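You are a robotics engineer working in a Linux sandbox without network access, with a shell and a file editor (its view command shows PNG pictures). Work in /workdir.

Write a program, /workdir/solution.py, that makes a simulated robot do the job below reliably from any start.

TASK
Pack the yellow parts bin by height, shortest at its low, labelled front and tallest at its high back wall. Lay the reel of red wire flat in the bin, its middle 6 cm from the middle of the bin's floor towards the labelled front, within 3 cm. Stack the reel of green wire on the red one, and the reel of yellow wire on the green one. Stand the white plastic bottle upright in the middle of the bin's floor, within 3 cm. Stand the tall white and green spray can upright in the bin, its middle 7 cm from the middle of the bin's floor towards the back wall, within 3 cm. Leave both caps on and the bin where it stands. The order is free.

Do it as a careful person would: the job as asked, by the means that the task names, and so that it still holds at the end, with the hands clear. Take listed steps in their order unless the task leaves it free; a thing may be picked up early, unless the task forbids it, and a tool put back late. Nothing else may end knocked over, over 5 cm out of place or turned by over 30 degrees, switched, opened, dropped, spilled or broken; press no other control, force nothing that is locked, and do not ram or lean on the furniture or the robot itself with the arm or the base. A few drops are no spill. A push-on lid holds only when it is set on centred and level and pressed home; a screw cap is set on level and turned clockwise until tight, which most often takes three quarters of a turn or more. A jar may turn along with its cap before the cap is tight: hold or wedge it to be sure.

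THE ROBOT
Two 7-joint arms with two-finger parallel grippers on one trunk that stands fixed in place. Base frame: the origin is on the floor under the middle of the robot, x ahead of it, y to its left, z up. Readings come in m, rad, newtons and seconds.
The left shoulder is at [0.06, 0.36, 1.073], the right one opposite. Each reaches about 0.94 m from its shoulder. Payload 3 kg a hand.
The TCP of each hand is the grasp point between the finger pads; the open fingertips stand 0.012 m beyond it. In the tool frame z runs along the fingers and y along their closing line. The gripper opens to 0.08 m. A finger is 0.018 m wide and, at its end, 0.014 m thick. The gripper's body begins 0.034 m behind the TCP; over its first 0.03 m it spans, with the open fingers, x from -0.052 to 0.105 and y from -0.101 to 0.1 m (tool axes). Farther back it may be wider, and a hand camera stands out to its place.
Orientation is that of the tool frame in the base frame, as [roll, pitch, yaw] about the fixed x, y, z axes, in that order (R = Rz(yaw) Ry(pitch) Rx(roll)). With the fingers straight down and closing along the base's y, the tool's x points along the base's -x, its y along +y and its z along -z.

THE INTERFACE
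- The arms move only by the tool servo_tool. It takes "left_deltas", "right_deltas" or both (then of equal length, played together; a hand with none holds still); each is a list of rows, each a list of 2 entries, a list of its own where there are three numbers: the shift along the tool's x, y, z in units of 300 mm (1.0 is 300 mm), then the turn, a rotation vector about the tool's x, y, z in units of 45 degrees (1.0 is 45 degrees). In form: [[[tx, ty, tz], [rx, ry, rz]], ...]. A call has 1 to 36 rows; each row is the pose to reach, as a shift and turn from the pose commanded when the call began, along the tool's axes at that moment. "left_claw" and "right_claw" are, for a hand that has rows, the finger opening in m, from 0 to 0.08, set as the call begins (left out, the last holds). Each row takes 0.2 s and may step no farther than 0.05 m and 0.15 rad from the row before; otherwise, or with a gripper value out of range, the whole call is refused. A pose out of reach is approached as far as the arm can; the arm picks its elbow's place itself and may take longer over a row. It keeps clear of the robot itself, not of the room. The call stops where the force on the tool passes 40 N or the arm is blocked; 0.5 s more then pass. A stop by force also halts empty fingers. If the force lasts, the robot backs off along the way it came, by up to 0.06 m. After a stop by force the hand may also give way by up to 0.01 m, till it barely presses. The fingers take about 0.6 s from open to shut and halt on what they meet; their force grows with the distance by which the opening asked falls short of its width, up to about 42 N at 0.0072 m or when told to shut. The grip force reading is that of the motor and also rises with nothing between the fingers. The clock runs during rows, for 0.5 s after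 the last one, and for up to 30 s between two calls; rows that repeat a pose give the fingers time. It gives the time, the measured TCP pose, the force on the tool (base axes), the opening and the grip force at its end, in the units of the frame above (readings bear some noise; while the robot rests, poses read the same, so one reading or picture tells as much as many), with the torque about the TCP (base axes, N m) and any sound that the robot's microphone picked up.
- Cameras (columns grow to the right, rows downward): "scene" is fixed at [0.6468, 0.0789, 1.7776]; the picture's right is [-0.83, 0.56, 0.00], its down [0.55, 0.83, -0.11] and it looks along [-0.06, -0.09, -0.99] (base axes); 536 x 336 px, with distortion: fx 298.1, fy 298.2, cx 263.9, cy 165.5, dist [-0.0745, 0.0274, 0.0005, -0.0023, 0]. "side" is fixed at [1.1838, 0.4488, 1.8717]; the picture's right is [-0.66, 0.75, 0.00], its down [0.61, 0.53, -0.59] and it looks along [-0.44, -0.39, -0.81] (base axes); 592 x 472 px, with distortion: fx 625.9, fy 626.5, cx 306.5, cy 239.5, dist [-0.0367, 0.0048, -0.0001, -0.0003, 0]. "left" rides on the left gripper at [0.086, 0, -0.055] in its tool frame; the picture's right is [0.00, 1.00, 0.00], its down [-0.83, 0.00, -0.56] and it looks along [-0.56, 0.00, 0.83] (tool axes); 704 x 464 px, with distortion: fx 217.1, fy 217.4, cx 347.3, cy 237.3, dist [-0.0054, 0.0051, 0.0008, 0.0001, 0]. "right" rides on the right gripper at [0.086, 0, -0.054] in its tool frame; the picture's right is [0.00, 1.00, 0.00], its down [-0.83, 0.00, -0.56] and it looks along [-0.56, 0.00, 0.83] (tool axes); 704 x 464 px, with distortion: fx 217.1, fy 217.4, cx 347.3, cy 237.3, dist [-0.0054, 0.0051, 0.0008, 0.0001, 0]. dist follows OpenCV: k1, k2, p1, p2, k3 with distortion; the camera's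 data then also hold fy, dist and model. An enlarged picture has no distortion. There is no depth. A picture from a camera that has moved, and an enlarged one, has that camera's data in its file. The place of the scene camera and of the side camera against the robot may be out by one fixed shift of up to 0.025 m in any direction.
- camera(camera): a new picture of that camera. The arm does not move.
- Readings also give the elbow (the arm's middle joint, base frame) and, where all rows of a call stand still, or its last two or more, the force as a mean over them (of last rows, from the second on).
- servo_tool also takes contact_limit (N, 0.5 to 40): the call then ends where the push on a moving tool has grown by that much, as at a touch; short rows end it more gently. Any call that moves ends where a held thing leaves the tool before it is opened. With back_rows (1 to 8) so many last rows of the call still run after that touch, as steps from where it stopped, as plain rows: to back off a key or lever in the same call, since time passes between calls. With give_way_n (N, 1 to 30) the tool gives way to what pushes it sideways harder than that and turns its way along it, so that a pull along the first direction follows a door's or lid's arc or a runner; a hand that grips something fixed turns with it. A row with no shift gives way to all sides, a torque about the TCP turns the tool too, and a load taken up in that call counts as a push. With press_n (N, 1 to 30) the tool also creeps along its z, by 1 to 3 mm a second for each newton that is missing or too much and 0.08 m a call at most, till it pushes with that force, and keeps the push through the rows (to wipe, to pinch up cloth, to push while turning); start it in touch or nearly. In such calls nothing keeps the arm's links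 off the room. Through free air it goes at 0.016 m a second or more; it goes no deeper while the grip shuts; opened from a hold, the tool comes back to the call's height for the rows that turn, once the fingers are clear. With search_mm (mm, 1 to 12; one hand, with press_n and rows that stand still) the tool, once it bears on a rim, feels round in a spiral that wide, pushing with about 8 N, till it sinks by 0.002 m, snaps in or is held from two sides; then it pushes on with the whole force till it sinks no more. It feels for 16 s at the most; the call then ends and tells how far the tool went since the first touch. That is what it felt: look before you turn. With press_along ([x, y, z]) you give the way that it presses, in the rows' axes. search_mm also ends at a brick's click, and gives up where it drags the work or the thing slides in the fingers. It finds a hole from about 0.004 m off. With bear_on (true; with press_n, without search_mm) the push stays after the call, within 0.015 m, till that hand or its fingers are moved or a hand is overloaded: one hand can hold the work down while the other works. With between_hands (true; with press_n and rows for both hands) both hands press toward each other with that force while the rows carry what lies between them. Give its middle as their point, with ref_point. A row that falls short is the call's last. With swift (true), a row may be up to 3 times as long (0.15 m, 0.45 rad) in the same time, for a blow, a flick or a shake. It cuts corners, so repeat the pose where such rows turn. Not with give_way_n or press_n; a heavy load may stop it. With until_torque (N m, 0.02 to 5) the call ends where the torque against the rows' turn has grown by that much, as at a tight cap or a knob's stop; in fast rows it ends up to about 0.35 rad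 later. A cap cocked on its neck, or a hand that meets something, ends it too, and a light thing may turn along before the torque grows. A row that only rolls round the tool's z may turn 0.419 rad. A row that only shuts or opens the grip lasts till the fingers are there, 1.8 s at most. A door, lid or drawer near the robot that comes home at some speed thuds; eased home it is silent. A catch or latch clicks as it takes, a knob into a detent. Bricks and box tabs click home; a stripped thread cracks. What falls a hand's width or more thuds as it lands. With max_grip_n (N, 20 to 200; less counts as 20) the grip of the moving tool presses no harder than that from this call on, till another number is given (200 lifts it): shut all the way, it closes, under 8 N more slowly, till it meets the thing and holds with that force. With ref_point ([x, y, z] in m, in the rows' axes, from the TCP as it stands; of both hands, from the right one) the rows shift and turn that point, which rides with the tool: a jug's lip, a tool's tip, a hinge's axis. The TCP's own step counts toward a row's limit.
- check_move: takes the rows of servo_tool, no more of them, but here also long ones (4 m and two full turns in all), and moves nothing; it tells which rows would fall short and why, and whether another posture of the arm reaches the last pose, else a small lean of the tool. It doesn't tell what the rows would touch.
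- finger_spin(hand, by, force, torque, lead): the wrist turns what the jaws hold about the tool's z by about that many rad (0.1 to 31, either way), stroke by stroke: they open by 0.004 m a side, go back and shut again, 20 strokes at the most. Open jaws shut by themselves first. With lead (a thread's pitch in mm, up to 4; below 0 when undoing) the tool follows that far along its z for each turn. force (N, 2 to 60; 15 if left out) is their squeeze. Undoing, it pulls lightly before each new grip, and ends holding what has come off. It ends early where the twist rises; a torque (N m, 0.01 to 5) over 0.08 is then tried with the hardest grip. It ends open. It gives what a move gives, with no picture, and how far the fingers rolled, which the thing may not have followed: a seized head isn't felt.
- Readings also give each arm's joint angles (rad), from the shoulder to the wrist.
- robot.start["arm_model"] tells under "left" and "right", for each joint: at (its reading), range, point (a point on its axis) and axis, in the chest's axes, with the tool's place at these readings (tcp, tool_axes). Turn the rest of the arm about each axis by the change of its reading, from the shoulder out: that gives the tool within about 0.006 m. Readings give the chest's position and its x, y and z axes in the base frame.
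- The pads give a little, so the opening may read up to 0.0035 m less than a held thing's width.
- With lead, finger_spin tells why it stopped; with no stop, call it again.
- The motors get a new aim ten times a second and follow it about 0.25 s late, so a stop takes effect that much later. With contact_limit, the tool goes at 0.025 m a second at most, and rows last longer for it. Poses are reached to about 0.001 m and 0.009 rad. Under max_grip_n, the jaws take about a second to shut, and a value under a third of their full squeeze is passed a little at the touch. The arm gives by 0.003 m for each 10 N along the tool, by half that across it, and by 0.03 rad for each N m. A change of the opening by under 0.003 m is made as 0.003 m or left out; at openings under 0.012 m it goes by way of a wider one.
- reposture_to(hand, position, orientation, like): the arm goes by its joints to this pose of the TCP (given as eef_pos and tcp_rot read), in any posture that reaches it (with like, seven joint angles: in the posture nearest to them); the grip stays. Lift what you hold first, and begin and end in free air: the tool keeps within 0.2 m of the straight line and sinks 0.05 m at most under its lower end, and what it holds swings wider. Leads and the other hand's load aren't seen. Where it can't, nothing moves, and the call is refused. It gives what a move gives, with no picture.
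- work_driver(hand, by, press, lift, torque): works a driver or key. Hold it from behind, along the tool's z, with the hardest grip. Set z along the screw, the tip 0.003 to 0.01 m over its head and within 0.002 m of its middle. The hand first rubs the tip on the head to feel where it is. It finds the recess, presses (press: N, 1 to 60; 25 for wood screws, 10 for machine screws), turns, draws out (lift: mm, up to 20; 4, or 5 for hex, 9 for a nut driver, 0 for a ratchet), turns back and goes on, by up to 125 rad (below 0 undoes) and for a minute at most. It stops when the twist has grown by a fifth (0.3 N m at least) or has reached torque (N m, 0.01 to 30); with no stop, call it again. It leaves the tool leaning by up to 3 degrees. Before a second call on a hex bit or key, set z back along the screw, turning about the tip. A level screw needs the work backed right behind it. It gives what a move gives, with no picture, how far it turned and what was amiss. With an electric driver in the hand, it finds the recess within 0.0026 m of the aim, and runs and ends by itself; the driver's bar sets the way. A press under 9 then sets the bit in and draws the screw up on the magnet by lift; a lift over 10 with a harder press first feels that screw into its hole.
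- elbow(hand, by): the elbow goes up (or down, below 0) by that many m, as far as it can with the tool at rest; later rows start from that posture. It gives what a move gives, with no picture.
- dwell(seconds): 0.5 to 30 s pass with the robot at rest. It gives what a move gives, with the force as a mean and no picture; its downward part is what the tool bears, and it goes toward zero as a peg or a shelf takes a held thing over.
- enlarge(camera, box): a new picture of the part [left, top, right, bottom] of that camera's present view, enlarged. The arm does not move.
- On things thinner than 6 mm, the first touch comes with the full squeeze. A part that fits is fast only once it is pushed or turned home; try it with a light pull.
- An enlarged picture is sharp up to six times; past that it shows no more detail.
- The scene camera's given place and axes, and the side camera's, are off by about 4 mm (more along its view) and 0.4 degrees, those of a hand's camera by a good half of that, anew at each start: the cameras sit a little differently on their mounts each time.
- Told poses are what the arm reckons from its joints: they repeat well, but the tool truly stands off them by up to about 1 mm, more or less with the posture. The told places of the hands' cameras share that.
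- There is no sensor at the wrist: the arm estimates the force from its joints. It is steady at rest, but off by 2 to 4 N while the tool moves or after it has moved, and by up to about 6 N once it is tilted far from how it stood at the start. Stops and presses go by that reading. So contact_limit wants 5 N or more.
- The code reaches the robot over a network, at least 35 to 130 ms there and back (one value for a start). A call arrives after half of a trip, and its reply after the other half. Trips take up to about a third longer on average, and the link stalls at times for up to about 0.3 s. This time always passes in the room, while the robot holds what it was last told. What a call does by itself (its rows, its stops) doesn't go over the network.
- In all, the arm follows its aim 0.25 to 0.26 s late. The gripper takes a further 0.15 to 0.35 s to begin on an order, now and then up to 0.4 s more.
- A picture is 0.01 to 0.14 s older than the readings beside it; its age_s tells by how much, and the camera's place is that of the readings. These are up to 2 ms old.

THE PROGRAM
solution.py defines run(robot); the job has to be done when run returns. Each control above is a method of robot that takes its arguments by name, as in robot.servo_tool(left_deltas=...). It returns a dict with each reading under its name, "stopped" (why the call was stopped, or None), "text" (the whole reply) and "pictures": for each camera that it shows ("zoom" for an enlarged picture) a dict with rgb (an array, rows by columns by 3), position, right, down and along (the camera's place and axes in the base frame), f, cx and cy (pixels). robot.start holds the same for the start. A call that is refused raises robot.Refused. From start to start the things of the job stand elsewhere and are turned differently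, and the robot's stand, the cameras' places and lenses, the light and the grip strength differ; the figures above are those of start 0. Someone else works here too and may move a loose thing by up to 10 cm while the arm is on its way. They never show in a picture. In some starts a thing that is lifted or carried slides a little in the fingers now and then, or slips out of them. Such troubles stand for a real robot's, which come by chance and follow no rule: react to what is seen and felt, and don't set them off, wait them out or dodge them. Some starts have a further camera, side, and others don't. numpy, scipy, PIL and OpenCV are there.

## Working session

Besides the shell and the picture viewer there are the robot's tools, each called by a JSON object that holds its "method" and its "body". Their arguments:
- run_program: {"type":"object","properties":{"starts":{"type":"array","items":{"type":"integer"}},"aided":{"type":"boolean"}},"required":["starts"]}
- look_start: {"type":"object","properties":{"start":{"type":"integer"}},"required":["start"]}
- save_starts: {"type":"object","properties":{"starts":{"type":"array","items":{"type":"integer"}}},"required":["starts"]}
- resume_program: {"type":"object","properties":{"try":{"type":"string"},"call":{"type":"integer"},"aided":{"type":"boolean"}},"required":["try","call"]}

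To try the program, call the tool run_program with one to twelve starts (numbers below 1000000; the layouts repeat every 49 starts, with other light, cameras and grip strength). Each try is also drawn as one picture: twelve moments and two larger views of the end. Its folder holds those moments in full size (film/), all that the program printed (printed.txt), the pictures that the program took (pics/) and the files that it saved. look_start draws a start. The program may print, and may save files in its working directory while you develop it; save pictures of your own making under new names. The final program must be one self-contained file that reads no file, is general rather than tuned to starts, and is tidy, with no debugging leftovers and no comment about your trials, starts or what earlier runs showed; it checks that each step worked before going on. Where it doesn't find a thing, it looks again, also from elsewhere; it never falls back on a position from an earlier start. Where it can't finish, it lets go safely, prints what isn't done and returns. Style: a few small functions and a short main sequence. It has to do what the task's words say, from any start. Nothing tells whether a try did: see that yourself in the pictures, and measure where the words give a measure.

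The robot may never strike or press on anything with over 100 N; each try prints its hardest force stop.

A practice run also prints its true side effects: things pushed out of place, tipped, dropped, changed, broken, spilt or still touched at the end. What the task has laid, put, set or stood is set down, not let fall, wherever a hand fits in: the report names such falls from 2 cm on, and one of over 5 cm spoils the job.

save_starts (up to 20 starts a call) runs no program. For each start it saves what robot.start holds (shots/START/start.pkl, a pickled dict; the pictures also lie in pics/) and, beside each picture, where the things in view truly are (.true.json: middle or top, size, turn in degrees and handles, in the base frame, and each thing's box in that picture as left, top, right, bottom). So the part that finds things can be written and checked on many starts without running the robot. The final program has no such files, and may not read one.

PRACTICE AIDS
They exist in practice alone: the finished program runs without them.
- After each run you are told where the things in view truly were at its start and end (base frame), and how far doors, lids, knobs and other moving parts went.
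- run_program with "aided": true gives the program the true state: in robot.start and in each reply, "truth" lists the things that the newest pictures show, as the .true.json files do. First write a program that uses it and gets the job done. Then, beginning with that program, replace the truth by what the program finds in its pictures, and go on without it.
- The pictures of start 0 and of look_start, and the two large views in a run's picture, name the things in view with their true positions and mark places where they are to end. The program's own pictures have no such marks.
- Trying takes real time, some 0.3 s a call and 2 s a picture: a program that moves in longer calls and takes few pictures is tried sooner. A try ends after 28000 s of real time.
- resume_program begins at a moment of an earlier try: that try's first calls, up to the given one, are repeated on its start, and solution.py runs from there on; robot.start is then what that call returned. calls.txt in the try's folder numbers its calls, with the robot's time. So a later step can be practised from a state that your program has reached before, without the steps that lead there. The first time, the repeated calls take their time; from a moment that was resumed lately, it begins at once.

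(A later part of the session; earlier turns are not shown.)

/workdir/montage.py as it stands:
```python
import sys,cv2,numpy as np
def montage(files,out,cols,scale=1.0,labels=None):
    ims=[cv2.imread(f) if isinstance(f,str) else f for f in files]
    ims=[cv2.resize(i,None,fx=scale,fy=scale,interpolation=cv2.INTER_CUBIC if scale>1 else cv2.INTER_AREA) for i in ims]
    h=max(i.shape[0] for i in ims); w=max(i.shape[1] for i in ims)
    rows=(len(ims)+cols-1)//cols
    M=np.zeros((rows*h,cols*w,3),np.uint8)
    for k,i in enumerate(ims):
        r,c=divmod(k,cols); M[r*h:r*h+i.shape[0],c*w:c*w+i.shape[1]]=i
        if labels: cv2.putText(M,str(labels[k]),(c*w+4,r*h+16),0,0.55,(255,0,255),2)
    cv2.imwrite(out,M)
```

```bash
cd /workdir && sed -n 420,1016p solution.py | head -c 29000
```

```text
        self.calibrate(picture)
        place, axes = self.frame()
        hidden = [part @ axes.T + place for part in (PALM[:16], *both_fingers(FINGER, self.read("finger_gap")))]
        return View({**picture, "position": picture["position"] + axes @ self.camera_shift}).without(hidden)

    def forward(self, joints):
        """For sets of joint angles: the tool's place and axes, and each joint's axis and place."""
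        spin, shift, axes, points = np.tile(np.eye(3), (len(joints), 1, 1)), 0, [], []
        for axis, point, angle in zip(self.axes, self.points, (joints - self.rest).T):
            axes.append(spin @ axis)
            points.append(spin @ point + shift)
            spin = spin @ Rotation.from_rotvec(angle[:, None] * axis).as_matrix()
            shift = points[-1] - spin @ point
        return spin @ self.tcp + shift, spin @ self.tool, np.stack(axes, 1), np.stack(points, 1)

    def forearms(self, joints):
        """For sets of joint angles: points down the middle of the wrist and the forearm, which bulges inwards."""
        tcp, _, axes, points = self.forward(joints)
        wrist = points[:, 5]
        chain = (2.07 * points[:, 6] - 1.07 * tcp, wrist, wrist - self.side * 0.075 * axes[:, 5], points[:, 3])
        return np.hstack([np.linspace(a, b, count, axis=1) for a, b, count in zip(chain, chain[1:], (4, 4, 10))])

    def bearing(self, places):
        return np.arctan2(places[..., 1] - self.shoulder[1], places[..., 0] - self.shoulder[0])

    def solve(self, poses):
        """For tool poses: whether they are reached with room to spare, and the joint angles."""
        low, high = self.limits[:, 0] + 0.08, self.limits[:, 1] - 0.08
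        low[3] = 0.7
        swing, middle = self.bearing(poses) - self.bearing(self.tcp), self.limits[6].mean()
        twist = poses[:, 3] - np.arctan2(-self.tool[0, 1], self.tool[1, 1]) - swing
        joints = np.tile(self.rest, (len(poses), 1))
        joints[:, 0] += np.sign(self.axes[0, 2]) * swing
        joints[:, 6] = middle + wrap(self.rest[6] + np.sign(self.axes[6, 2]) * twist - middle)
        for _ in range(20):
            place, tool, axes, points = self.forward(joints)
            twist = Rotation.from_matrix(tool_axes(poses) @ tool.transpose(0, 2, 1)).as_rotvec()
            error = np.hstack([poses[:, :3] - place, 0.3 * twist])
            jacobian = np.concatenate([np.cross(axes, place[:, None] - points), 0.3 * axes], 2)
            square = jacobian.transpose(0, 2, 1) @ jacobian + 4e-4 * np.eye(6)
            step = (jacobian @ np.linalg.solve(square, error[..., None]))[..., 0]
            joints = (joints + step / np.maximum(1, np.abs(step).max(1, keepdims=True) / 0.4)).clip(low, high)
        spare = (np.abs(joints[:, 2]) < 0.7) & (np.abs(joints[:, 6] - middle) < np.ptp(self.limits[6]) / 2 - 0.25)
        return spare & (np.linalg.norm(error, axis=1) < 0.001), joints

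    def line(self, start, goal, roll=None):
        """Poses from start to goal, turning the way that the last joint (now at roll) allows and staying in reach."""
        goal = np.array(goal, float)
        before, after = self.solve(np.array([start, goal]))[1][:, 6]
        spin = np.sign(self.axes[6, 2]) * (after - (before if roll is None else roll))
        spin += self.bearing(goal) - self.bearing(start)
        goal[3] = start[3] + spin + wrap(goal[3] - start[3] - spin)
        count = int(max(np.linalg.norm(goal[:3] - start[:3]) / 0.01, np.hypot(*(goal - start)[3:]) / 0.05)) + 2
        poses = np.linspace(start, goal, count)
        wrists = poses[:, :3] - 0.207 * tool_axes(poses)[:, :, 2] - self.shoulder
        reach = np.linalg.norm(wrists, axis=1)
        excess = np.maximum(reach - np.maximum(0.77, np.linspace(reach[0], reach[-1], count)), 0)
        poses[:, :2] -= wrists[:, :2] * (excess / reach)[:, None]
        return poses

    def servo(self, rows, claw=None, **options):
        options[f"{self.hand}_deltas"] = np.reshape(rows, (-1, 2, 3)).tolist()
        if claw is not None:
            options[f"{self.hand}_claw"] = float(min(claw, 0.08))
        self.readings.update(self.robot.servo_tool(**options))
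        return not self.readings["stopped"]

    def follow(self, poses, step=0.045, **options):
        """Pass through tool poses in even rows; False if the arm was stopped or fell short."""
        while len(poses):
            place, axes = self.frame()
            turns = Rotation.from_matrix(axes.T @ tool_axes(poses)).as_rotvec()
            way = np.vstack([np.zeros(6), np.hstack([(poses[:, :3] - place) @ axes, turns])])
            strides = np.linalg.norm(np.diff(way, axis=0).reshape(-1, 2, 3), axis=2)
            rows = np.append(0, np.cumsum((strides / (step, 0.135)).max(1)))
            end = max(np.searchsorted(rows, 22) - 1, 1)
            marks = np.linspace(0, rows[end], int(rows[end]) + 2)[1:]
            way = np.transpose([np.interp(marks, rows, column) for column in way.T]) / np.repeat([0.3, np.pi / 4], 3)
            if not self.servo(way, **options) or np.linalg.norm(self.pose()[:3] - poses[end - 1, :3]) > 0.008:
                return False
            poses = poses[end:]
        return True

    def move(self, goal, **options):
        return self.follow(self.line(self.pose(), goal, self.read("joint angles")[6])[1:], **options)

    def rise(self, height):
        pose = self.pose()
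        return pose[2] > height - 0.005 or self.move(raised(pose, height - pose[2]))

    def slide(self, shift):
        """Lift a held thing just clear of the ground and move it gently sideways."""
        low = raised(self.pose(), 0.006)
        self.follow(np.array([low, low + np.pad(shift, (0, 3))]), step=0.004, contact_limit=7)

    def fly(self, goal, claw=0.08):
        """Take the empty hand to a high pose, over everything on the bench."""
        if abs(self.read("joint angles")[2]) > 0.7:
            self.park()
        return self.rise(TRAVEL) and self.move(goal, claw=claw)

    def park(self):
        """Go out of the way, and there undo the twist that the upper arm gathers as it works."""
        goal = np.array([0.42, self.side * 0.45, 1.12, 0, 0])
        parked = np.linalg.norm(self.pose()[:3] - goal[:3]) < 0.01 or self.rise(TRAVEL) and self.move(goal)
        if parked and abs(self.read("joint angles")[2]) > 0.35:
            posture = self.solve(goal[None])[1][0].tolist()
            with suppress(self.robot.Refused):
                self.readings.update(self.robot.reposture_to(
                    hand=self.hand, position=goal[:3].tolist(), orientation=[np.pi, 0, np.pi], like=posture))

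    def fingers(self, gap):
        self.servo(np.zeros((4, 6)), claw=gap)

    def holds(self, name):
        return abs(self.read("finger_gap") - WIDTH[name]) < 0.005

    def let_go(self):
        """Lower whatever is still held till it bears, and release it."""
        if self.read("grip_force") > 10:
            pose = self.pose()
            self.move(raised(pose, BENCH + 0.015 - pose[2]), step=0.004, contact_limit=7)
            self.fingers(self.read("finger_gap") + 0.009)


# ---------------------------------------------------------------- where things are

def all_sure(names, found):
    return set(names) <= {name for rating, name, _ in found if rating > SURE[name]}


class Bench:
    """The poses of the job's things, and the pictures that they were last all seen in."""

    def __init__(self, poses, views):
        self.poses, self.views = poses, views

    def changed(self, changes):
        """The bench as it would be with things in these poses (None: gone)."""
        return Bench({name: pose for name, pose in {**self.poses, **changes}.items() if pose is not None}, self.views)

    def blocks(self, *without):
        return [block for name, pose in self.poses.items() if name not in without for block in prisms(name, pose)]

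    def in_bin(self, along, across):
        return placed(np.array([along, across, 0]), self.poses["bin"])[:2]

    def bin_place(self, pose):
        """A place from the middle of the bin: towards its back wall, and across."""
        return ((pose[:3] - self.poses["bin"][:3]) @ thing_axes(self.poses["bin"]))[:2]

    def inside(self, pose):
        return "bin" in self.poses and (np.abs(self.bin_place(pose)) < (0.11, 0.07)).all()

    def settled(self, name, pose):
        """A pose made exact where it is nearly upright (on the bench, in the bin or on reels) or nearly lying."""
        if name in REELS and tilt(pose) > 2:
            pose = tipped_to(pose, tilt(pose) - np.pi)
        ground = FLOOR if name != "bin" and self.inside(pose) else BENCH
        if tilt(pose) < 0.3:
            ground += SHAPES[name].height / 2
            layers = np.round((pose[2] - ground) / 0.024).clip(0, 2 * (name in REELS))
            return upright(*pose[:2], ground + 0.024 * layers, pose[5])
        if abs(tilt(pose) - np.pi / 2) < 0.35 and not self.inside(pose):
            pose = tipped_to(pose, np.pi / 2)
            return raised(pose, ground - placed(SHAPES[name].corners, pose)[:, 2].min())
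        return pose

    def showing(self, name, pose, views, share=0.45):
        """The views that show that much of a thing at this pose, blank where other things hide it."""
        parts = [placed(part, there) for other, there in self.poses.items() if name != other and name != "bin"
                 for part in SHAPES[other].parts]
        views = [view.without([part for part in parts if in_front(part, pose[:3], view.place)]) for view in views]
        return [view for view in views if outline(shape_at(name, pose), pose[None], view, 1.5)[1][0] > share]

    def sighting(self, name, views):
        """A thing's pose as these views have it, if it is still about where it was."""
        old = self.poses[name]
        shape, spread = shape_at(name, old), freedom(name, 0.005, tilt(old) > 0)
        spread[2] = 0.005 * (len(views) > 1 and name in REELS)
        pose = refine(shape, old, spread, views, 0.005)
        near = np.linalg.norm(pose[:2] - old[:2]) < 0.015 and abs(pose[2] - old[2]) < 0.011
        return self.settled(name, pose) if near and rate(shape, pose[None], views)[0] > STILL_THERE[name] else None

    def covered(self, name, pose):
        """Whether a reel that was here still bears another."""
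        return any(np.linalg.norm(self.poses[other][:3] - raised(pose, 0.024)[:3]) < 0.02 for other in REELS
                   if name in REELS and other != name and other in self.poses)

    def is_free(self, name, pose):
        return not any(overlap((name, pose), thing) for thing in self.poses.items() if thing[0] != "bin")

    def search(self, names, tips, last):
        """Look all over the bench for things of one shape: (rating, name, pose) of what might be them."""
        kind, found = names[0], []
        poses = resting(kind, tips, 0.03 if kind == "bin" else 0.02 if tips[0] else 0.015)
        starts = first(20, (pose for pose in candidates(kind, poses, self.views) if self.is_free(kind, pose)))
        for name in set(REELS) & set(last) if kind in REELS else ():
            starts += [raised(last[name], by) for by in (0, 0.024)]
        for start in starts:
            views = self.showing(kind, start, self.views)
            if len(views) > 1:
                spread = freedom(kind, 0.008, tilt(start) > 0)
                pose = self.settled(kind, refine(shape_at(kind, start), start, spread, views))
                for name in names:
                    rating = rate(shape_at(name, pose), pose[None], views, colour=0.5)[0]
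                    found.append((rating - 0.05 * (tilt(pose) > 0), name, pose))
        return found

    def confirmed(self, name):
        """A thing's pose if the survey shows it where it was; a pose from close by is kept if the two agree."""
        old = self.poses[name]
        views = self.showing(name, old, self.views)
        pose = self.sighting(name, views) if len(views) > 1 else None
        agree = pose is not None and np.abs(pose - old)[:3].max() < 0.008 and not tilt(pose) + tilt(old)
        return old if agree and name != "bin" else pose

    def update(self, views, doubted=()):
        """Confirm each thing at its place, and search for those that are not there. Gives the ones not found."""
        last, self.views = self.poses, views
        self.poses = {name: pose for name, pose in last.items() if name not in doubted}
        kept = {name: self.confirmed(name) for name in self.poses}
        self.poses = {name: pose for name, pose in kept.items() if pose is not None}
        for group in (("bin",), ("can",), ("bottle",), REELS):
            self.infer(last)
            names = [name for name in group if name not in self.poses]
            found = self.search(names, [0], last) if names else []
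            if names and group != ("bin",) and (last or not all_sure(names, found)):
                found += self.search(names, [np.pi / 2, 0.6], {})
            for rating, name, pose in sorted(found, key=lambda item: -item[0]):
                if name not in self.poses and rating > SURE[name] and (name == "bin" or self.is_free(name, pose)):
                    self.poses[name] = pose
                    self.infer(last)
        return [name for name in ("bin", *ORDER) if name not in self.poses]

    def infer(self, last):
        """Keep the reels that are hidden under another, also where their stack has been moved."""
        seen = [name for name in REELS if name in last and name in self.poses]
        for shift in [0, *((self.poses[name] - last[name]) * (1, 1, 0, 0, 0, 0) for name in seen)]:
            for name in reversed(REELS):
                if name in last and name not in self.poses and self.covered(name, last[name] + shift):
                    self.poses[name] = last[name] + shift

    def unchanged(self, view, target):
        """Check the target and the loose things that one picture shows well, and take the target's pose from it."""
        for name, old in self.poses.items():
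            loose = not self.inside(old) and np.linalg.norm(old[:3] - view.place) > 0.15
            views = self.showing(name, old, [view], 0.4 if name == target else 0.8) if name == target or loose else []
            pose = self.sighting(name, views) if views else old
            if pose is None:
                return False
            if name == target:
                self.poses[name] = pose
        return True

    def goals(self, name):
        """The poses in which a thing may be put in the bin, best first."""
        if name in REELS[1:]:
            lower = self.poses[ORDER[ORDER.index(name) - 1]]
            shifts = [(0, 0), (0.005, 0), (0.005, 0.005), (0.005, -0.005)]
            return [upright(*self.in_bin(*self.bin_place(lower) + shift), lower[2] + 0.024) for shift in shifts]
        if name == "red reel":
            # The hand gets deep enough only a little aside of the very spot.
            places = [(ALONG[name] + 0.009, across) for across in (0.014, -0.014)]
        else:
            # The bottle and the can each stand clear behind what is packed before them.
            ahead = max(self.bin_place(self.poses[other])[0] for other in ORDER[:ORDER.index(name)])
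            places = [(np.clip(ahead + 0.056, *{"bottle": (0.009, 0.02), "can": (0.072, 0.078)}[name]), 0)]
        height, spin = FLOOR + SHAPES[name].height / 2, self.poses["bin"][5]
        return [upright(*self.in_bin(*place), height, spin) for place in places]

    def miss(self, name):
        """How far a thing is beside its place on the bin's floor."""
        return np.linalg.norm(self.bin_place(self.poses[name]) - (ALONG[name], 0))

    def in_place(self, name):
        """Whether a thing is where the task wants it."""
        pose = self.poses[name]
        if name in REELS[1:]:
            lower = self.poses[ORDER[ORDER.index(name) - 1]]
            near = np.linalg.norm(pose[:3] - raised(lower, 0.024)[:3]) < 0.012
        else:
            on_floor = pose[2] < FLOOR + SHAPES[name].height / 2 + 0.01
            near = on_floor and self.miss(name) < (0.03 if name in REELS else 0.025)
        return near and not tilt(pose)

    def spare_spots(self, name, *gone):
        """Poses on bare wood with room round them, those on the thing's way to the bin first."""
        blocks, ends, spots = self.blocks(name, *gone), np.array([self.poses[name], self.poses["bin"]]), []
        patch = np.vstack([ring(radius, 0, sides=12) for radius in (0.02, 0.04, 0.065)])
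        for spot in np.mgrid[0.5:0.85:0.02, -0.55:0.55:0.02, BENCH:BENCH + 1].reshape(3, -1).T:
            wood = np.sum([np.abs(view.sample("yellow", patch + spot) - 0.1) < 0.55 for view in self.views], 0) >= 2
            room = distance(spot[None], blocks)
            if room > 0.045 and (wood | (gaps(patch + spot, self.blocks())[0].min(0) < 0.012)).all():
                spots.append((0.3 * np.linalg.norm(ends[:, :2] - spot[:2], axis=1).sum() - min(room, 0.1), *spot[:2]))
        spread = [ends[0]]
        for _, x, y in sorted(spots):
            if all(np.hypot(x - other[0], y - other[1]) > 0.05 for other in spread):
                spread.append(upright(x, y, BENCH + SHAPES[name].height / 2))
        return spread[1:21]


# ---------------------------------------------------------------- planning

def comfort(arm, poses, gap, blocks, least):
    """Tool poses' merits, by the room round hand and forearm and the arm's ease (-inf: won't do), and wrist rolls."""
    hand, merit = hand_points(gap), np.full(len(poses), -np.inf)
    reached, joints = arm.solve(poses)
    forearms = arm.forearms(joints)
    for i in np.flatnonzero(reached):
        body = carried(hand, poses[i])
        room = min(distance(body, blocks), 2 * (body[:, 2].min() - BENCH) + 0.005,
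                   min(distance(forearms[i], blocks), forearms[i, :, 2].min() - BENCH - 0.006) - FOREARM_RADIUS)
        if room > least:
            overhang = body[body[:, 2] < BENCH + 0.15, 0].max(initial=poses[i, 0]) - poses[i, 0]
            merit[i] = 0.01 * np.log(min(room, 0.02)) - 0.01 * max(1.1 - joints[i, 3], 0) - 0.06 * overhang
    return merit, joints[:, 6]


def grips(bench, name):
    """Where to grip a thing, firmest first; below 0, a reel on its edge is to be laid on its other face."""
    pose = bench.poses[name]
    usual = GRIPS[name] if bench.inside(pose) else GRIPS[name][:2]
    if tilt(pose) < 1 or name == "bottle":
        return usual
    return [CAN_BODY] if name == "can" else [side * grip for grip in usual for side in (1, -1)]


def grasps(pose, grip):
    """Tool poses that grip a thing, each with the pitch at which the thing then stands upright."""
    yaws, pitches = np.reshape(np.meshgrid(YAWS, PITCHES), (2, -1))
    standing = np.round(pitches - (tilt(pose) - np.pi * (grip < 0)) * np.cos(yaws), 2)
    keep = (tilt(pose) * np.abs(np.sin(yaws)) < 0.2) & (np.abs(standing) < 1.65)
    point = placed(np.array([0, 0, grip]), pose)
    return np.array([(*point, yaw + heading(pose), pitch) for yaw, pitch in zip(yaws, pitches)])[keep], standing[keep]


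def release_height(bench, goal, grip):
    """The tool's height as it lets a thing go; the hand meets the bin's walls before some reels are quite down."""
    if bench.inside(goal) and bench.bin_place(goal)[0] < -0.06 and grip > 0.01:
        # At the very front no finger fits in: a reel is held by its upper half, the fingertips above the wall.
        return max(goal[2] + grip, BENCH + 0.084)
    return max(goal[2], FLOOR + 0.03 * bench.inside(goal)) + grip


def set_downs(bench, goals, grip, pitch):
    """Tool poses that bring a thing to these goals, and each one's goal by number."""
    yaws = YAWS + bench.poses["bin"][5]
    points = [(*goal[:2], release_height(bench, goal, abs(grip))) for goal in goals]
    poses = [(*point, yaw, pitch) for point in points for yaw in yaws]
    return np.array(poses), np.repeat(np.arange(len(goals)), len(yaws))


def slack(move):
    """How far a thing could slide down in the fingers and still be held."""
    return SHAPES[move.name].height / 2 - abs(move.grip) + 0.012


def carry_path(bench, move, roll=None):
    """The way from pick to over put, no higher than hand and load need to clear things."""
    # A tall load that slid out has to land well under the fingers, or they would push it over.
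    ground = BENCH + (0.005 if move.name in REELS else 0.025)
    sagged = raised(bench.poses[move.name], -slack(move))
    load = (placed(SHAPES[move.name].skin, sagged) - move.pick[:3]) @ tool_axes(move.pick)
    points, blocks = np.vstack([hand_points(WIDTH[move.name]), load]), bench.blocks(move.name)
    poses = move.arm.line(raised(move.pick, 0.02), raised(move.put, slack(move) + 0.005), roll)
    for pose in poses:
        body = carried(points, pose)
        beside, above = gaps(body, blocks)
        pose[2] += max(0.01 - above[beside < 0.022].min(initial=1), ground - body[:, 2].min(), 0)
    strides = np.linalg.norm(np.diff(poses, axis=0) * (1, 1, 0, 0.1, 0.1), axis=1)
    travelled = np.append(0, np.cumsum(strides))
    poses[:, 2] = (poses[:, 2] - 2 * np.abs(travelled - travelled[:, None])).max(1)
    return poses


def is_passable(bench, move):
    """Whether the arm reaches all along a move's way, with its forearm clear of things."""
    ends = [raised(end, max(TRAVEL - end[2], 0.05)) for end in (move.pick, move.put)]
    reached, joints = move.arm.solve(np.vstack([carry_path(bench, move)[::3], ends]))
    return reached.all() and distance(np.vstack(move.arm.forearms(joints)), bench.blocks(move.name)) > FOREARM_RADIUS


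class Planner:
    """Chooses moves. Each mishap adds some chance to the choice, so that a bad grasp isn't taken every time."""

    def __init__(self, arms):
        self.arms, self.mishaps, self.random = arms, 0, np.random.default_rng(0)

    def options(self, bench, name, goals, arm, grip):
        """Some good moves for one arm and grip, with their merits."""
        pose, blocks = bench.poses[name], bench.blocks(name)
        picks, standing = grasps(pose, grip)
        take, before = comfort(arm, picks, WIDTH[name] + 0.016, blocks, 0.004)
        take += 0.001 * min(self.mishaps, 5) * self.random.standard_normal(len(picks))
        take -= 0.05 * max(-arm.side * pose[1], 0)
        for pitch in np.unique(standing[np.isfinite(take)]):
            puts, ranks = set_downs(bench, goals, grip, pitch)
            if distance(carried(HAND, puts[0]), prisms(name, goals[0])) < 0.001 and name == "can":
                continue
            leave, after = comfort(arm, puts, WIDTH[name] + 0.009, blocks, 0.001)
            merit = np.where(standing == pitch, take - 0.006 * pitch ** 2, -np.inf)[:, None] + leave - 0.002 * ranks
            merit -= 0.002 * np.abs(after - before[:, None])
            spins = pose[5] + puts[:, 3] - picks[:, 3:4]
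            if name == "bottle" and bench.inside(goals[0]):
                skew = np.abs(wrap(spins - bench.poses["bin"][5], np.pi))
                merit -= np.where(skew < 0.3, 0.02 * skew, np.inf)
            for i, j in zip(*np.unravel_index(np.argsort(-merit, None)[:40:8], merit.shape)):
                if np.isfinite(merit[i, j]):
                    goal = upright(*goals[ranks[j]][:3], spins[i, j])
                    yield merit[i, j], Move(name, arm, grip, picks[i], puts[j], goal)

    def move(self, bench, name, goals):
        """The best move that brings a thing to one of these goals, or None."""
        core = SHAPES[name].skin * (0.8, 0.8, 1)
        goals = [goal for goal in goals if distance(placed(core, raised(goal, 0.006)), bench.blocks(name)) > 0]
        for grip in grips(bench, name) if goals else ():
            options = [option for arm in self.arms for option in self.options(bench, name, goals, arm, grip)]
            for _, move in sorted(options, key=lambda option: -option[0]):
                if is_passable(bench, move):
                    return move
        return None

    def packing(self, bench, name, halts=()):
        """A move into the bin, or else to one of these halts."""
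        return self.move(bench, name, bench.goals(name)) or self.move(bench, name, halts)

    def making_way(self, bench, name):
        """A move after which a thing can be packed: of things out of the bin, of itself, or of its neighbours."""
        for other in reversed(ORDER[ORDER.index(name) + 1:]):
            if bench.inside(bench.poses[other]):
                return self.move(bench, other, bench.spare_spots(other)[:6])
        near = sorted((other for other in ORDER if other != name and not bench.inside(bench.poses[other])),
                      key=lambda other: np.linalg.norm(bench.poses[other][:2] - bench.poses[name][:2]))
        for others in [(), *combinations(near, 1), *combinations(near[:3], 2)]:
            cleared = bench.changed(dict.fromkeys(others))
            spots = bench.spare_spots(name, *others)
            halts = first(3, (spot for spot in spots if self.packing(cleared.changed({name: spot}), name)))
            move = self.packing(cleared, name, halts)
            if move and others:
                spots = (spot for spot in bench.spare_spots(others[0])
                         if self.packing(cleared.changed({others[0]: spot}), name, halts))
                move = self.move(bench, others[0], first(3, spots))
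            if move:
                return move
        return None

    def shoving(self, bench, name):
        """The fingers don't reach a reel on the bin's floor: a move of the can that pushes the red one to its place."""
        pose = bench.poses[name]
        if name != "red reel" or tilt(pose) or bench.miss(name) < 0.025:
            return None
        wanted = min((goal[:2] - pose[:2] for goal in bench.goals(name)), key=np.linalg.norm)
        for way in sorted(ring(1, 0, sides=36)[:, :2], key=lambda way: -way @ wanted)[:8]:
            foot = np.append(pose[:2] - 0.059 * way, FLOOR)
            if bench.inside(foot) and distance(foot[None], bench.blocks("can")) > 0.03:
                move = self.move(bench, "can", [upright(*raised(foot, SHAPES["can"].height / 2))])
                return move and move._replace(shove=way * (way @ wanted + 0.006))
        return None


# ---------------------------------------------------------------- the job

class Job:
    """Looks, plans and moves one thing at a time, and looks again wherever a step didn't work."""

    def __init__(self, robot):
        readings = dict(robot.start)
        self.arms = [Arm(robot, hand, readings) for hand in ("right", "left")]
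        self.bench, self.planner, self.fallen = Bench({}, []), Planner(self.arms), set()

    def survey(self, *doubted):
        """Look the bench over with both hands, again from elsewhere while something is missing."""
        last = dict(self.bench.poses)
        for x, shift, z in ((0.63, 0, 1.15), (0.7, 0.06, 1.08), (0.56, -0.06, 1.08), (0.63, 0, 1.15)):
            views = []
            for y in (0.4, 0.14):
                for arm in self.arms:
                    arm.fly([x, arm.side * y + shift, z, 0, 0])
                views += [arm.look() for arm in self.arms]
            if "bin" in last:
                views.append(self.look_into_bin(last["bin"], z))
            missing = self.bench.update(views, doubted)
            if not missing:
                return
            self.bench.poses, doubted = {**last, **self.bench.poses}, missing
        raise Stuck(f"I can't find the {' or the '.join(missing)}")

    def look_into_bin(self, pose, height):
        """A view from straight over the bin, whose walls hide its floor from the sides."""
        arm, other = sorted(self.arms, key=lambda arm: -arm.side * pose[1])
        other.park()
        arm.fly([pose[0] - 0.03, pose[1], height, 0, 0])
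        return arm.look()

    def approach(self, move):
        """Bring the open fingers round a thing, looking on the way; False if it isn't there or the way is blocked."""
        arm, pick = move.arm, move.pick
        for other in self.arms:
            if other is not arm:
                other.park()
        if not arm.fly(raised(pick, max(TRAVEL - pick[2], 0.08)), WIDTH[move.name] + 0.016):
            return False
        for height in (0.05, 0):
            if not self.bench.unchanged(arm.look(), move.name):
                return False
            pick = np.array([*placed(np.array([0, 0, move.grip]), self.bench.poses[move.name]), *pick[3:]])
            shifted = np.linalg.norm((pick - move.pick)[:3]) > 0.009
            if shifted or not arm.move(raised(pick, height), step=0.01, contact_limit=9):
                return False
        return True

    def carry(self, move):
        """Take a held thing to its goal and lower it till it bears; False if it is lost or meets something."""
        arm = move.arm
        if not arm.follow(carry_path(self.bench, move, arm.read("joint angles")[6]), step=0.02):
            return False
        for _ in range(2):
            if arm.holds(move.name) and arm.pose()[2] > move.put[2] + 0.004:
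       
```

```bash
cd /workdir && sed -n 895,1016p solution.py; cat runs/039_start293/calls.txt | cut -c1-220
```

```text
            views = []
            for y in (0.4, 0.14):
                for arm in self.arms:
                    arm.fly([x, arm.side * y + shift, z, 0, 0])
                views += [arm.look() for arm in self.arms]
            if "bin" in last:
                views.append(self.look_into_bin(last["bin"], z))
            missing = self.bench.update(views, doubted)
            if not missing:
                return
            self.bench.poses, doubted = {**last, **self.bench.poses}, missing
        raise Stuck(f"I can't find the {' or the '.join(missing)}")

    def look_into_bin(self, pose, height):
        """A view from straight over the bin, whose walls hide its floor from the sides."""
        arm, other = sorted(self.arms, key=lambda arm: -arm.side * pose[1])
        other.park()
        arm.fly([pose[0] - 0.03, pose[1], height, 0, 0])
        return arm.look()

    def approach(self, move):
        """Bring the open fingers round a thing, looking on the way; False if it isn't there or the way is blocked."""
        arm, pick = move.arm, move.pick
        for other in self.arms:
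            if other is not arm:
                other.park()
        if not arm.fly(raised(pick, max(TRAVEL - pick[2], 0.08)), WIDTH[move.name] + 0.016):
            return False
        for height in (0.05, 0):
            if not self.bench.unchanged(arm.look(), move.name):
                return False
            pick = np.array([*placed(np.array([0, 0, move.grip]), self.bench.poses[move.name]), *pick[3:]])
            shifted = np.linalg.norm((pick - move.pick)[:3]) > 0.009
            if shifted or not arm.move(raised(pick, height), step=0.01, contact_limit=9):
                return False
        return True

    def carry(self, move):
        """Take a held thing to its goal and lower it till it bears; False if it is lost or meets something."""
        arm = move.arm
        if not arm.follow(carry_path(self.bench, move, arm.read("joint angles")[6]), step=0.02):
            return False
        for _ in range(2):
            if arm.holds(move.name) and arm.pose()[2] > move.put[2] + 0.004:
                arm.move(raised(move.put, -0.006), step=0.004, contact_limit=7)
        return arm.holds(move.name) and arm.pose()[2] < move.put[2] + slack(move) + 0.003

    def put_back(self, move):
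        """Return a held thing to where it was taken from."""
        arm = move.arm
        height = max(arm.pose()[2], FLOOR + 0.16 + SHAPES[move.name].height / 2 + move.grip)
        if arm.rise(height) and arm.move(raised(move.pick, height - move.pick[2])):
            arm.move(raised(move.pick, -0.004), step=0.004, contact_limit=9)

    def transfer(self, move):
        """Carry out a move; False where things have to be looked over again."""
        name, arm = move.name, move.arm
        if not self.approach(move):
            return False
        move = move._replace(pick=arm.pose())
        arm.fingers(0)
        gripped = arm.holds(name)
        if gripped and name == "can" and name in self.fallen and not tilt(self.bench.poses[name]):
            # A fall can unseat the cap, which the can is lifted by: press it home.
            arm.move(raised(move.pick, -0.025), step=0.002, contact_limit=24)
        arrived = gripped and self.carry(move)
        if arrived and move.shove is not None:
            arm.slide(move.shove)
            arrived = False
        if gripped and not arrived and arm.holds(name):
            self.put_back(move)
        if gripped and not arm.holds(name):
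            self.fallen.add(name)
        arm.fingers(WIDTH[name] + 0.009)
        if not arrived:
            return False
        self.fallen.discard(name)
        self.bench.poses[name] = move.goal
        return arm.rise(max(TRAVEL, move.put[2] + 0.08)) and self.bench.unchanged(arm.look(), name)

    def next_move(self):
        """What to do next, or None when all is in place. What fell into place is set down anew if it can be gripped."""
        for name in ORDER:
            done, move = self.bench.in_place(name), None
            if name in self.fallen or not done:
                move = self.planner.packing(self.bench, name) or self.planner.shoving(self.bench, name)
            if not move and not done:
                move = self.planner.making_way(self.bench, name)
                if not move:
                    raise Stuck(f"the hand can't get at the {name}")
            if move:
                return move
            self.fallen.discard(name)
        return None

    def undone(self):
        return [name for name in ORDER if len(self.bench.poses) < len(SHAPES) or not self.bench.in_place(name)]

    def pack(self):
        """Move things until a survey shows them all in place."""
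        for _ in range(MOST_MOVES):
            move = self.next_move()
            if not move:
                self.survey()
                if not self.undone():
                    return
            elif not self.transfer(move):
                self.planner.mishaps += 1
                self.survey(*self.fallen)


def run(robot):
    job = Job(robot)
    try:
        job.survey()
        job.pack()
    except (Stuck, robot.Refused) as reason:
        print(f"Stopped: {reason}")
    for arm in job.arms:
        arm.let_go()
        arm.park()
    print(f"Not done: {', '.join(job.undone())}" if job.undone() else "The bin is packed.")
1 1.9 s servo_tool
2 4.1 s servo_tool
3 4.2 s camera
4 4.7 s camera
5 6.8 s servo_tool
6 8.7 s servo_tool
7 8.8 s camera
8 9.3 s camera
9 42.5 s servo_tool
10 45.1 s servo_tool
11 45.2 s camera
12 54.1 s servo_tool
13 54.2 s camera
14 57.0 s servo_tool
15 58.8 s servo_tool
16 63.9 s servo_tool
17 65.3 s servo_tool
18 69.5 s servo_tool
19 71.3 s servo_tool
20 73.0 s servo_tool
21 73.1 s camera
22 78.6 s servo_tool
23 78.7 s camera
24 87.1 s servo_tool
25 87.2 s camera
26 90.0 s servo_tool
27 91.8 s servo_tool
28 95.4 s servo_tool
29 97.5 s servo_tool
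30 98.7 s servo_tool
31 101.7 s servo_tool
32 104.1 s servo_tool
33 104.2 s camera
34 104.4 s camera
35 106.2 s servo_tool
36 108.8 s servo_tool
37 109.0 s camera
38 109.1 s camera
39 111.6 s servo_tool
40 113.1 s servo_tool
41 113.3 s camera
42 147.0 s servo_tool
```

```bash
cd /workdir && cat rp.py | head -80; cat build.sh; cat mk.sh; ls v2 dev | head -100; ls runs/039_start293/pics runs/039_start293/film; ls runs/039_start296/film
```

```text
"""Offline access to the logs of the dev trailer."""
import sys,types,time,pickle,cv2,numpy as np
from montage import montage
def load(dev=False):
    import glob
    m=types.ModuleType('S'); exec(compile(''.join(open(p).read() for p in sorted(glob.glob('v2/[a-f]_*.py'))),'S','exec'),m.__dict__); return m
S=load()
TRUE = {"red reel": "red wire reel", "green reel": "green wire reel", "yellow reel": "yellow wire reel","bottle": "alcohol bottle", "can": "activator can", "bin": "parts bin"}
def unpack(r):
    r=dict(r); r['pictures']={k:{**p,'rgb':cv2.imdecode(p['rgb'],1)} for k,p in r['pictures'].items()}; return r
class Run:
    def __init__(s,name):
        s.name=name; s.log=pickle.load(open(f'runs/{name}/log.pkl','rb')); s.start=unpack(s.log[0][2]); s.job=S.Job(s)
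        s.arms={a.hand:a for a in s.job.arms}; s.worlds=[]; W={}; s.states=[]; st={}
        for _,_,r in s.log:
            for x in r.get('truth') or ():
                for n,t in TRUE.items():
                    if x['name']==t and 'centre' in x:
                        c=x['centre']; W[n]=np.array([c[0],c[1],c[2]+{'bottle':.0015,'can':.015}.get(n,0),np.radians(x['tilt'])*(x['tilt']>3),0,np.radians(x['yaw']+90)])
            s.worlds.append(dict(W)); st={**st,**r}; s.states.append(st)
        s.looks=[i for i,e in enumerate(s.log) if e[0]=='camera']
    def camera(s,camera): return s.now
    def view(s,i):
        arm=s.arms[s.log[i][1]['camera']]; s.now=unpack(s.log[i][2]); arm.readings.update(s.states[i])
        v=arm.look(); v.rgb=s.now['pictures'][arm.hand]['rgb']; v.tool=arm.pose(); v.hand=arm.hand; v.i=i; return v
    def bench(s,i):
        b=S.Bench(dict(s.worlds[i]),[]); return b
def draw(v,items,scale=3,boxed=None):
    im=cv2.resize(v.rgb[:,:,::-1],None,fx=scale,fy=scale,interpolation=cv2.INTER_CUBIC)
    im[cv2.resize(np.isnan(v.tones['dark']).astype(np.uint8),None,fx=scale,fy=scale)>0]//=2
    allp=[]
    for n,p,c in items:
        for part in S.SHAPES[n].parts:
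            px=(v.pixels(S.placed(part,p))+.5)*scale-.5; allp.append(px)
            if c: cv2.polylines(im,[cv2.convexHull((px*16).clip(-1e6,1e6).astype(np.int32))],True,c,1,cv2.LINE_AA,4)
    if boxed:
        a=np.vstack(allp); c=((a.min(0)+a.max(0))/2).clip(0,im.shape[1::-1]); r=int(min(np.ptp(a,axis=0).max()*.7+20,700))
        im=cv2.resize(cv2.getRectSubPix(im,(2*r,2*r),tuple(map(float,c))),(boxed,boxed),interpolation=cv2.INTER_AREA)
    return im
#!/bin/sh
cd /workdir
cat v2/[a-f]_*.py > solution.py
[ "$1" = final ] || cat v2/z_dev.py >> solution.py
python -c "import ast;ast.parse(open('solution.py').read())" && wc -l solution.py
#!/bin/sh
# mk.sh test.py : dev build whose _run is replaced by the test's
cd /workdir; ./build.sh; cat "$1" >> solution.py
dev:
cal.pkl
cal2.pkl
m0.png
m1.png
p0.txt
p1.txt
q.pkl
r1.py
r2.py
r3.py
r4.py
r5.py
r6.py
r7.py
solution_aided2.py
v2_016
v2_021
v2_024
v2_035
v2_039

v2:
a_shapes.py
b_vision.py
c_arm.py
d_world.py
e_plan.py
f_job.py
z_dev.py
runs/039_start293/film:
00_0s.png
01_7s.png
02_42s.png
03_54s.png
04_64s.png
05_70s.png
06_87s.png
07_95s.png
08_102s.png
09_109s.png
10_147s.png
11_147s.png

runs/039_start293/pics:
000_left.json
000_left.png
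000_right.json
000_right.png
000_scene.json
000_scene.png
000_side.json
000_side.png
003_right.json
003_right.png
004_left.json
004_left.png
008_right.json
008_right.png
009_left.json
009_left.png
013_right.json
013_right.png
016_right.json
016_right.png
026_right.json
026_right.png
029_right.json
029_right.png
032_right.json
032_right.png
042_right.json
042_right.png
043_left.json
043_left.png
047_right.json
047_right.png
048_left.json
048_left.png
051_left.json
051_left.png
00_0s.png
01_41s.png
02_64s.png
03_103s.png
04_124s.png
05_140s.png
06_182s.png
07_204s.png
08_242s.png
09_268s.png
10_344s.png
11_374s.png
```

View /workdir/runs/039_start293/film.png

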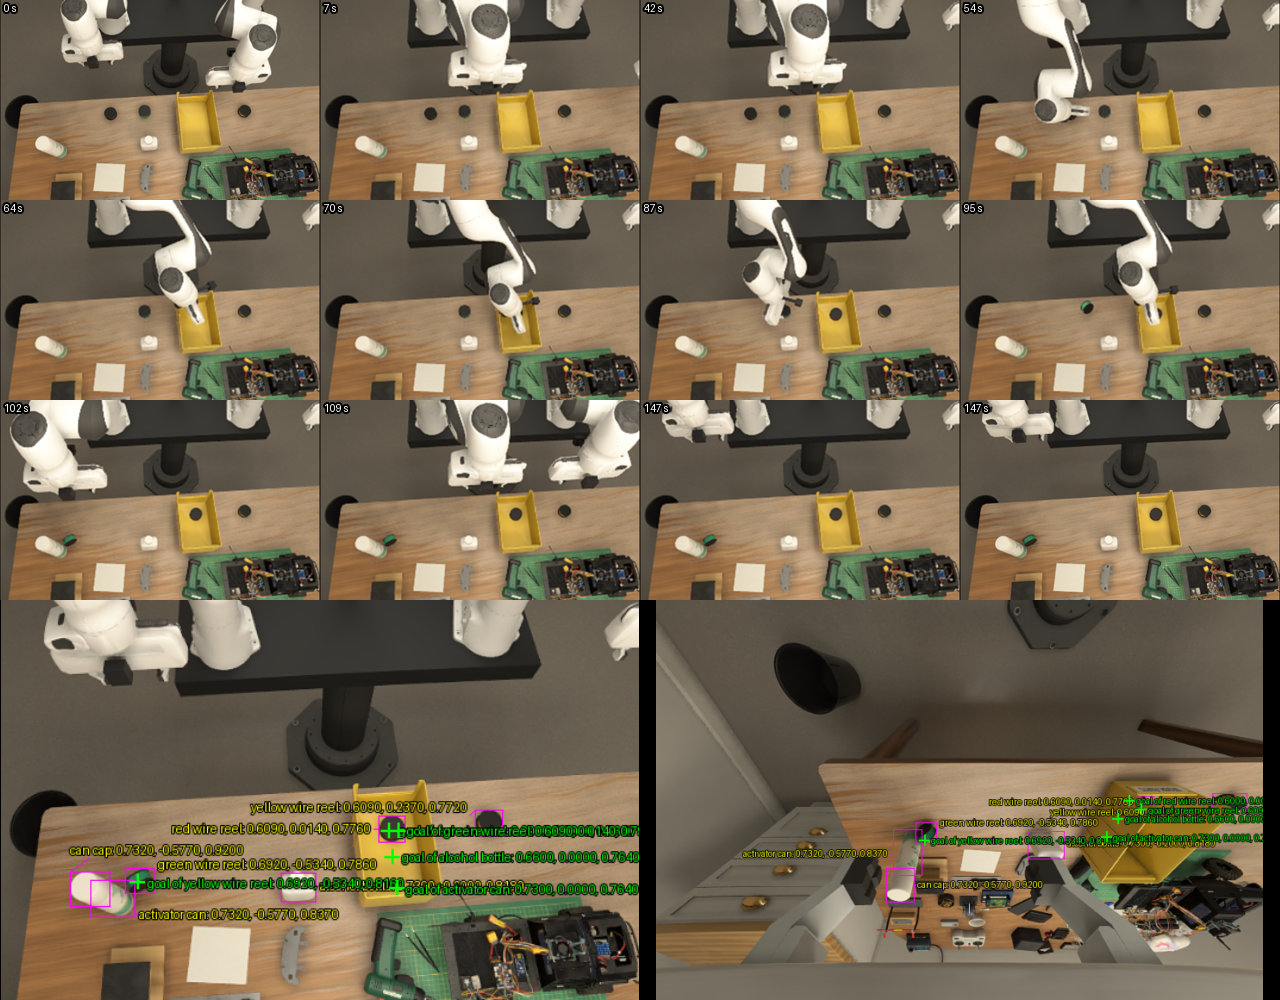

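```bash
cd /workdir && cat v2/z_dev.py; cat t34.py; cat runs/039_start293/pics/042_right.json; cat ed.py; cat dev/r7.py; ls shots | head -60 | tr '\n' ' '
```

```text
# ================================================================ DEV TRAILER
import pickle as _pickle, time as _time, traceback as _tb
_TRUE = {"red reel": "red wire reel", "green reel": "green wire reel", "yellow reel": "yellow wire reel", "bottle": "alcohol bottle", "can": "activator can", "bin": "parts bin"}
_F = None
_W = {}
def _say(*a):
    print(*a, file=_F, flush=True)
def _r(x, n=3):
    return np.round(np.asarray(x, float), n).tolist()
def _absorb(r):
    for x in r.get('truth') or ():
        for n, t in _TRUE.items():
            if x['name'] == t and 'centre' in x:
                c = x['centre']
                _W[n] = np.array([c[0], c[1], c[2] + {'bottle': 0.0015, 'can': 0.015}.get(n, 0), x['tilt'], x['yaw'] + 90])
def _errs(bench, names=None):
    o = []
    for n in names or _TRUE:
        p = bench.poses.get(n)
        if p is None: o.append(f'{n[:3]} ?'); continue
        if n not in _W: o.append(f'{n[:3]} {_r(p)}'); continue
        w = _W[n]; d = (p[:3] - w[:3]) * 1000
        s = f'{n[:3]} {d[0]:.0f},{d[1]:.0f}' + (f',{d[2]:.0f}' if n != 'bin' and abs(d[2]) > 2 else '')
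        if n in ('bin', 'bottle'): s += f' a{np.degrees(wrap(p[5] - np.radians(w[4]), np.pi)):.0f}'
        if tilt(p) or w[3] > 3: s += f' tilt {np.degrees(tilt(p)):.0f}/{w[3]}'
        o.append(s)
    return ' | '.join(o)
class _Proxy:
    def __init__(s, robot):
        s.robot, s.start, s.Refused, s.log, s.n = robot, robot.start, robot.Refused, [], 0
        s.log.append(('start', {}, s.pack(robot.start))); _absorb(robot.start)
    def pack(s, r):
        r = {k: v for k, v in r.items() if k != 'text'}
        r['pictures'] = {k: {**p, 'rgb': cv2.imencode('.png', p['rgb'])[1]} for k, p in (r.get('pictures') or {}).items()}
        return r
    def __getattr__(s, name):
        def call(**kw):
            r = getattr(s.robot, name)(**kw); s.n += 1; _absorb(r)
            s.log.append((name, kw, s.pack(r)))
            if name != 'camera':
                h = 'left' if 'left_deltas' in kw or kw.get('hand') == 'left' else 'right'
                _say(f"    {s.n} t{r['t']:.0f} {h[0]} rows{len(kw.get(h + '_deltas', ()))} {_r(r[h + '_eef_pos'])} gap {r[h + '_finger_gap']:.4f}", (r['stopped'] or '')[:100], r.get('sound') or '')
            return r
        return call
def _wrap(cls, name, after):
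    f = getattr(cls, name)
    def g(self, *a, **k):
        t = _time.process_time(); r = f(self, *a, **k); after(self, a, r, _time.process_time() - t); return r
    setattr(cls, name, g)
_wrap(Bench, 'update', lambda b, a, r, t: _say(f'SURVEY {t:.0f}s missing {r} doubted {a[1:]}:', _errs(b)))
_wrap(Bench, 'unchanged', lambda b, a, r, t: _say(f'  LOOK {r}', _errs(b, [a[1]])))
_wrap(Job, 'next_move', lambda j, a, r, t: _say(f'PLAN {t:.0f}s ->', r and (r.name, r.arm.hand, r.grip, _r(r.pick), _r(r.put))))
_wrap(Job, 'transfer', lambda j, a, r, t: _say(f'DONE {a[0].name} {r}', _errs(j.bench, [a[0].name]), 'true', _r(_W.get(a[0].name, ()))))
_run = run
def run(robot):
    global _F
    _F = open('trace.txt', 'w'); _W.clear()
    p = _Proxy(robot)
    try:
        _run(p)
    except Exception:
        _say(_tb.format_exc()); print(_tb.format_exc()[-600:])
    finally:
        _pickle.dump(p.log, open('log.pkl', 'wb'))
def _resumed(p, name, call):
    """Dev only: a Job for a resumed try, from the earlier try's log."""
    log = _pickle.load(open(f'/workdir/runs/{name}/log.pkl', 'rb'))
    now, start = p.start, dict(log[0][2])
    start['pictures'] = {k: {**q, 'rgb': cv2.imdecode(q['rgb'], 1)} for k, q in start['pictures'].items()}
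    for _, _, r in log[:call + 1]: _absorb(r)
    p.start = start; p.log[0] = log[0]
    job = Job(p)
    for _, _, r in log[:call + 1]: job.arms[0].readings.update({k: v for k, v in r.items() if k != 'pictures'})
    p.log.append(('resume', {}, {**job.arms[0].readings, 'pictures': {}, 'truth': [x for _, _, r in log[:call + 1] for x in r.get('truth') or ()]}))
    job.bench.poses = {n: upright(*w[:3], np.radians(w[4])) for n, w in _W.items()}
    job.bench.poses['bin'][2] = BENCH + 0.0625
    return job
"""Ideal run of the planner on every layout that has a log."""
from rp import *
import glob, multiprocessing as mp
def one(name):
    R=Run(name); j=R.job; w=R.worlds[R.looks[3]]
    if len(w)<6: return name,'no truth'
    j.bench=S.Bench({n:S.upright(*p[:2],{'bin':S.BENCH+.0625}.get(n,S.BENCH+S.SHAPES[n].height/2),p[5]) for n,p in w.items()},[R.view(i) for i in R.looks[:4]])
    out=[]; t=time.process_time()
    try:
        for _ in range(12):
            m=j.next_move()
            if not m: break
            out.append(m.name[:3]+('' if j.bench.inside(m.goal) else '>')); j.bench.poses[m.name]=m.goal
    except S.Stuck as e: out.append('STUCK '+str(e))
    return name,' '.join(out)+f' {time.process_time()-t:.0f}s'
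if __name__=='__main__':
    names={}
    for p in sorted(glob.glob('runs/0[1-3]*/trace.txt')):
        n=p.split('/')[1]; tr=open(p).read()
        if tr.startswith('    1 t') and int(tr.split()[1][1:])<10 and 'SURVEY' in tr and 'red [' not in tr:
            names[int(n.split('start')[1])%49]=n
    print(len(names),'layouts; missing',sorted(set(range(49))-set(names)),flush=True)
    with mp.Pool(2) as P:
        for n,s in P.imap(one,[names[k] for k in sorted(names)]): print(n,s,flush=True)
{"position": [0.5445, -0.3993, 1.2042], "right": [0.0001, 1.0, 0.0027], "down": [0.8261, -0.0016, 0.5636], "along": [0.5636, 0.0022, -0.8261], "f": 217.1, "cx": 347.3, "cy": 237.3, "fy": 217.4, "dist": [-0.0054, 0.0051, 0.0008, 0.0001, 0], "model": "radial", "age_s": 0.019}def sub(p,*pairs):
    p='v2/'+p+'.py'; s=open(p).read()
    for a,b in pairs:
        assert s.count(a)==1,(p,a,s.count(a))
        s=s.replace(a,b)
    open(p,'w').write(s)
def between(p,a,b,new):
    p='v2/'+p+'.py'; s=open(p).read(); i=s.index(a); j=s.index(b,i) if b else len(s)
    open(p,'w').write(s[:i]+new+s[j:])
_carry = Job.carry
_SPOTS = [(-0.076, 0.015), (-0.082, 0.0), (-0.067, 0.012), (-0.072, 0.022), (-0.062, 0.003)]
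def _astray(self, move):
    if move.name != 'red reel' or getattr(self, 'astray', 0) or not self.bench.inside(move.goal):
        return _carry(self, move)
    self.astray, arm = 1, move.arm
    u, v = _SPOTS[int(self.bench.poses['green reel'][0] * 1e5) % 5]
    put = move.put.copy(); put[:2] = self.bench.in_bin(u, abs(v) * np.sign(self.bench.bin_place(move.goal)[1]))
    put[2] = 0.843
    if not arm.follow(carry_path(self.bench, move._replace(put=put), arm.read("joint angles")[6]), step=0.02):
        return False
    arm.move(put, step=0.004, contact_limit=7)
    _say('ASTRAY', u, v); print('astray', u, v)
    arm.fingers(0.062)
    return False
Job.carry = _astray
0 1 10 11 12 13 14 15 16 17 18 19 2 20 21 22 23 24 25 26 27 28 29 3 30 31 32 33 34 35 36 37 38 4 5 6 7 8 9 
```

{"method": "save_starts", "body": {"starts": [293]}}

```text
shots/293: start.pkl, pics/000_scene.true.json, pics/000_right.true.json, pics/000_left.true.json, pics/000_side.true.json
```

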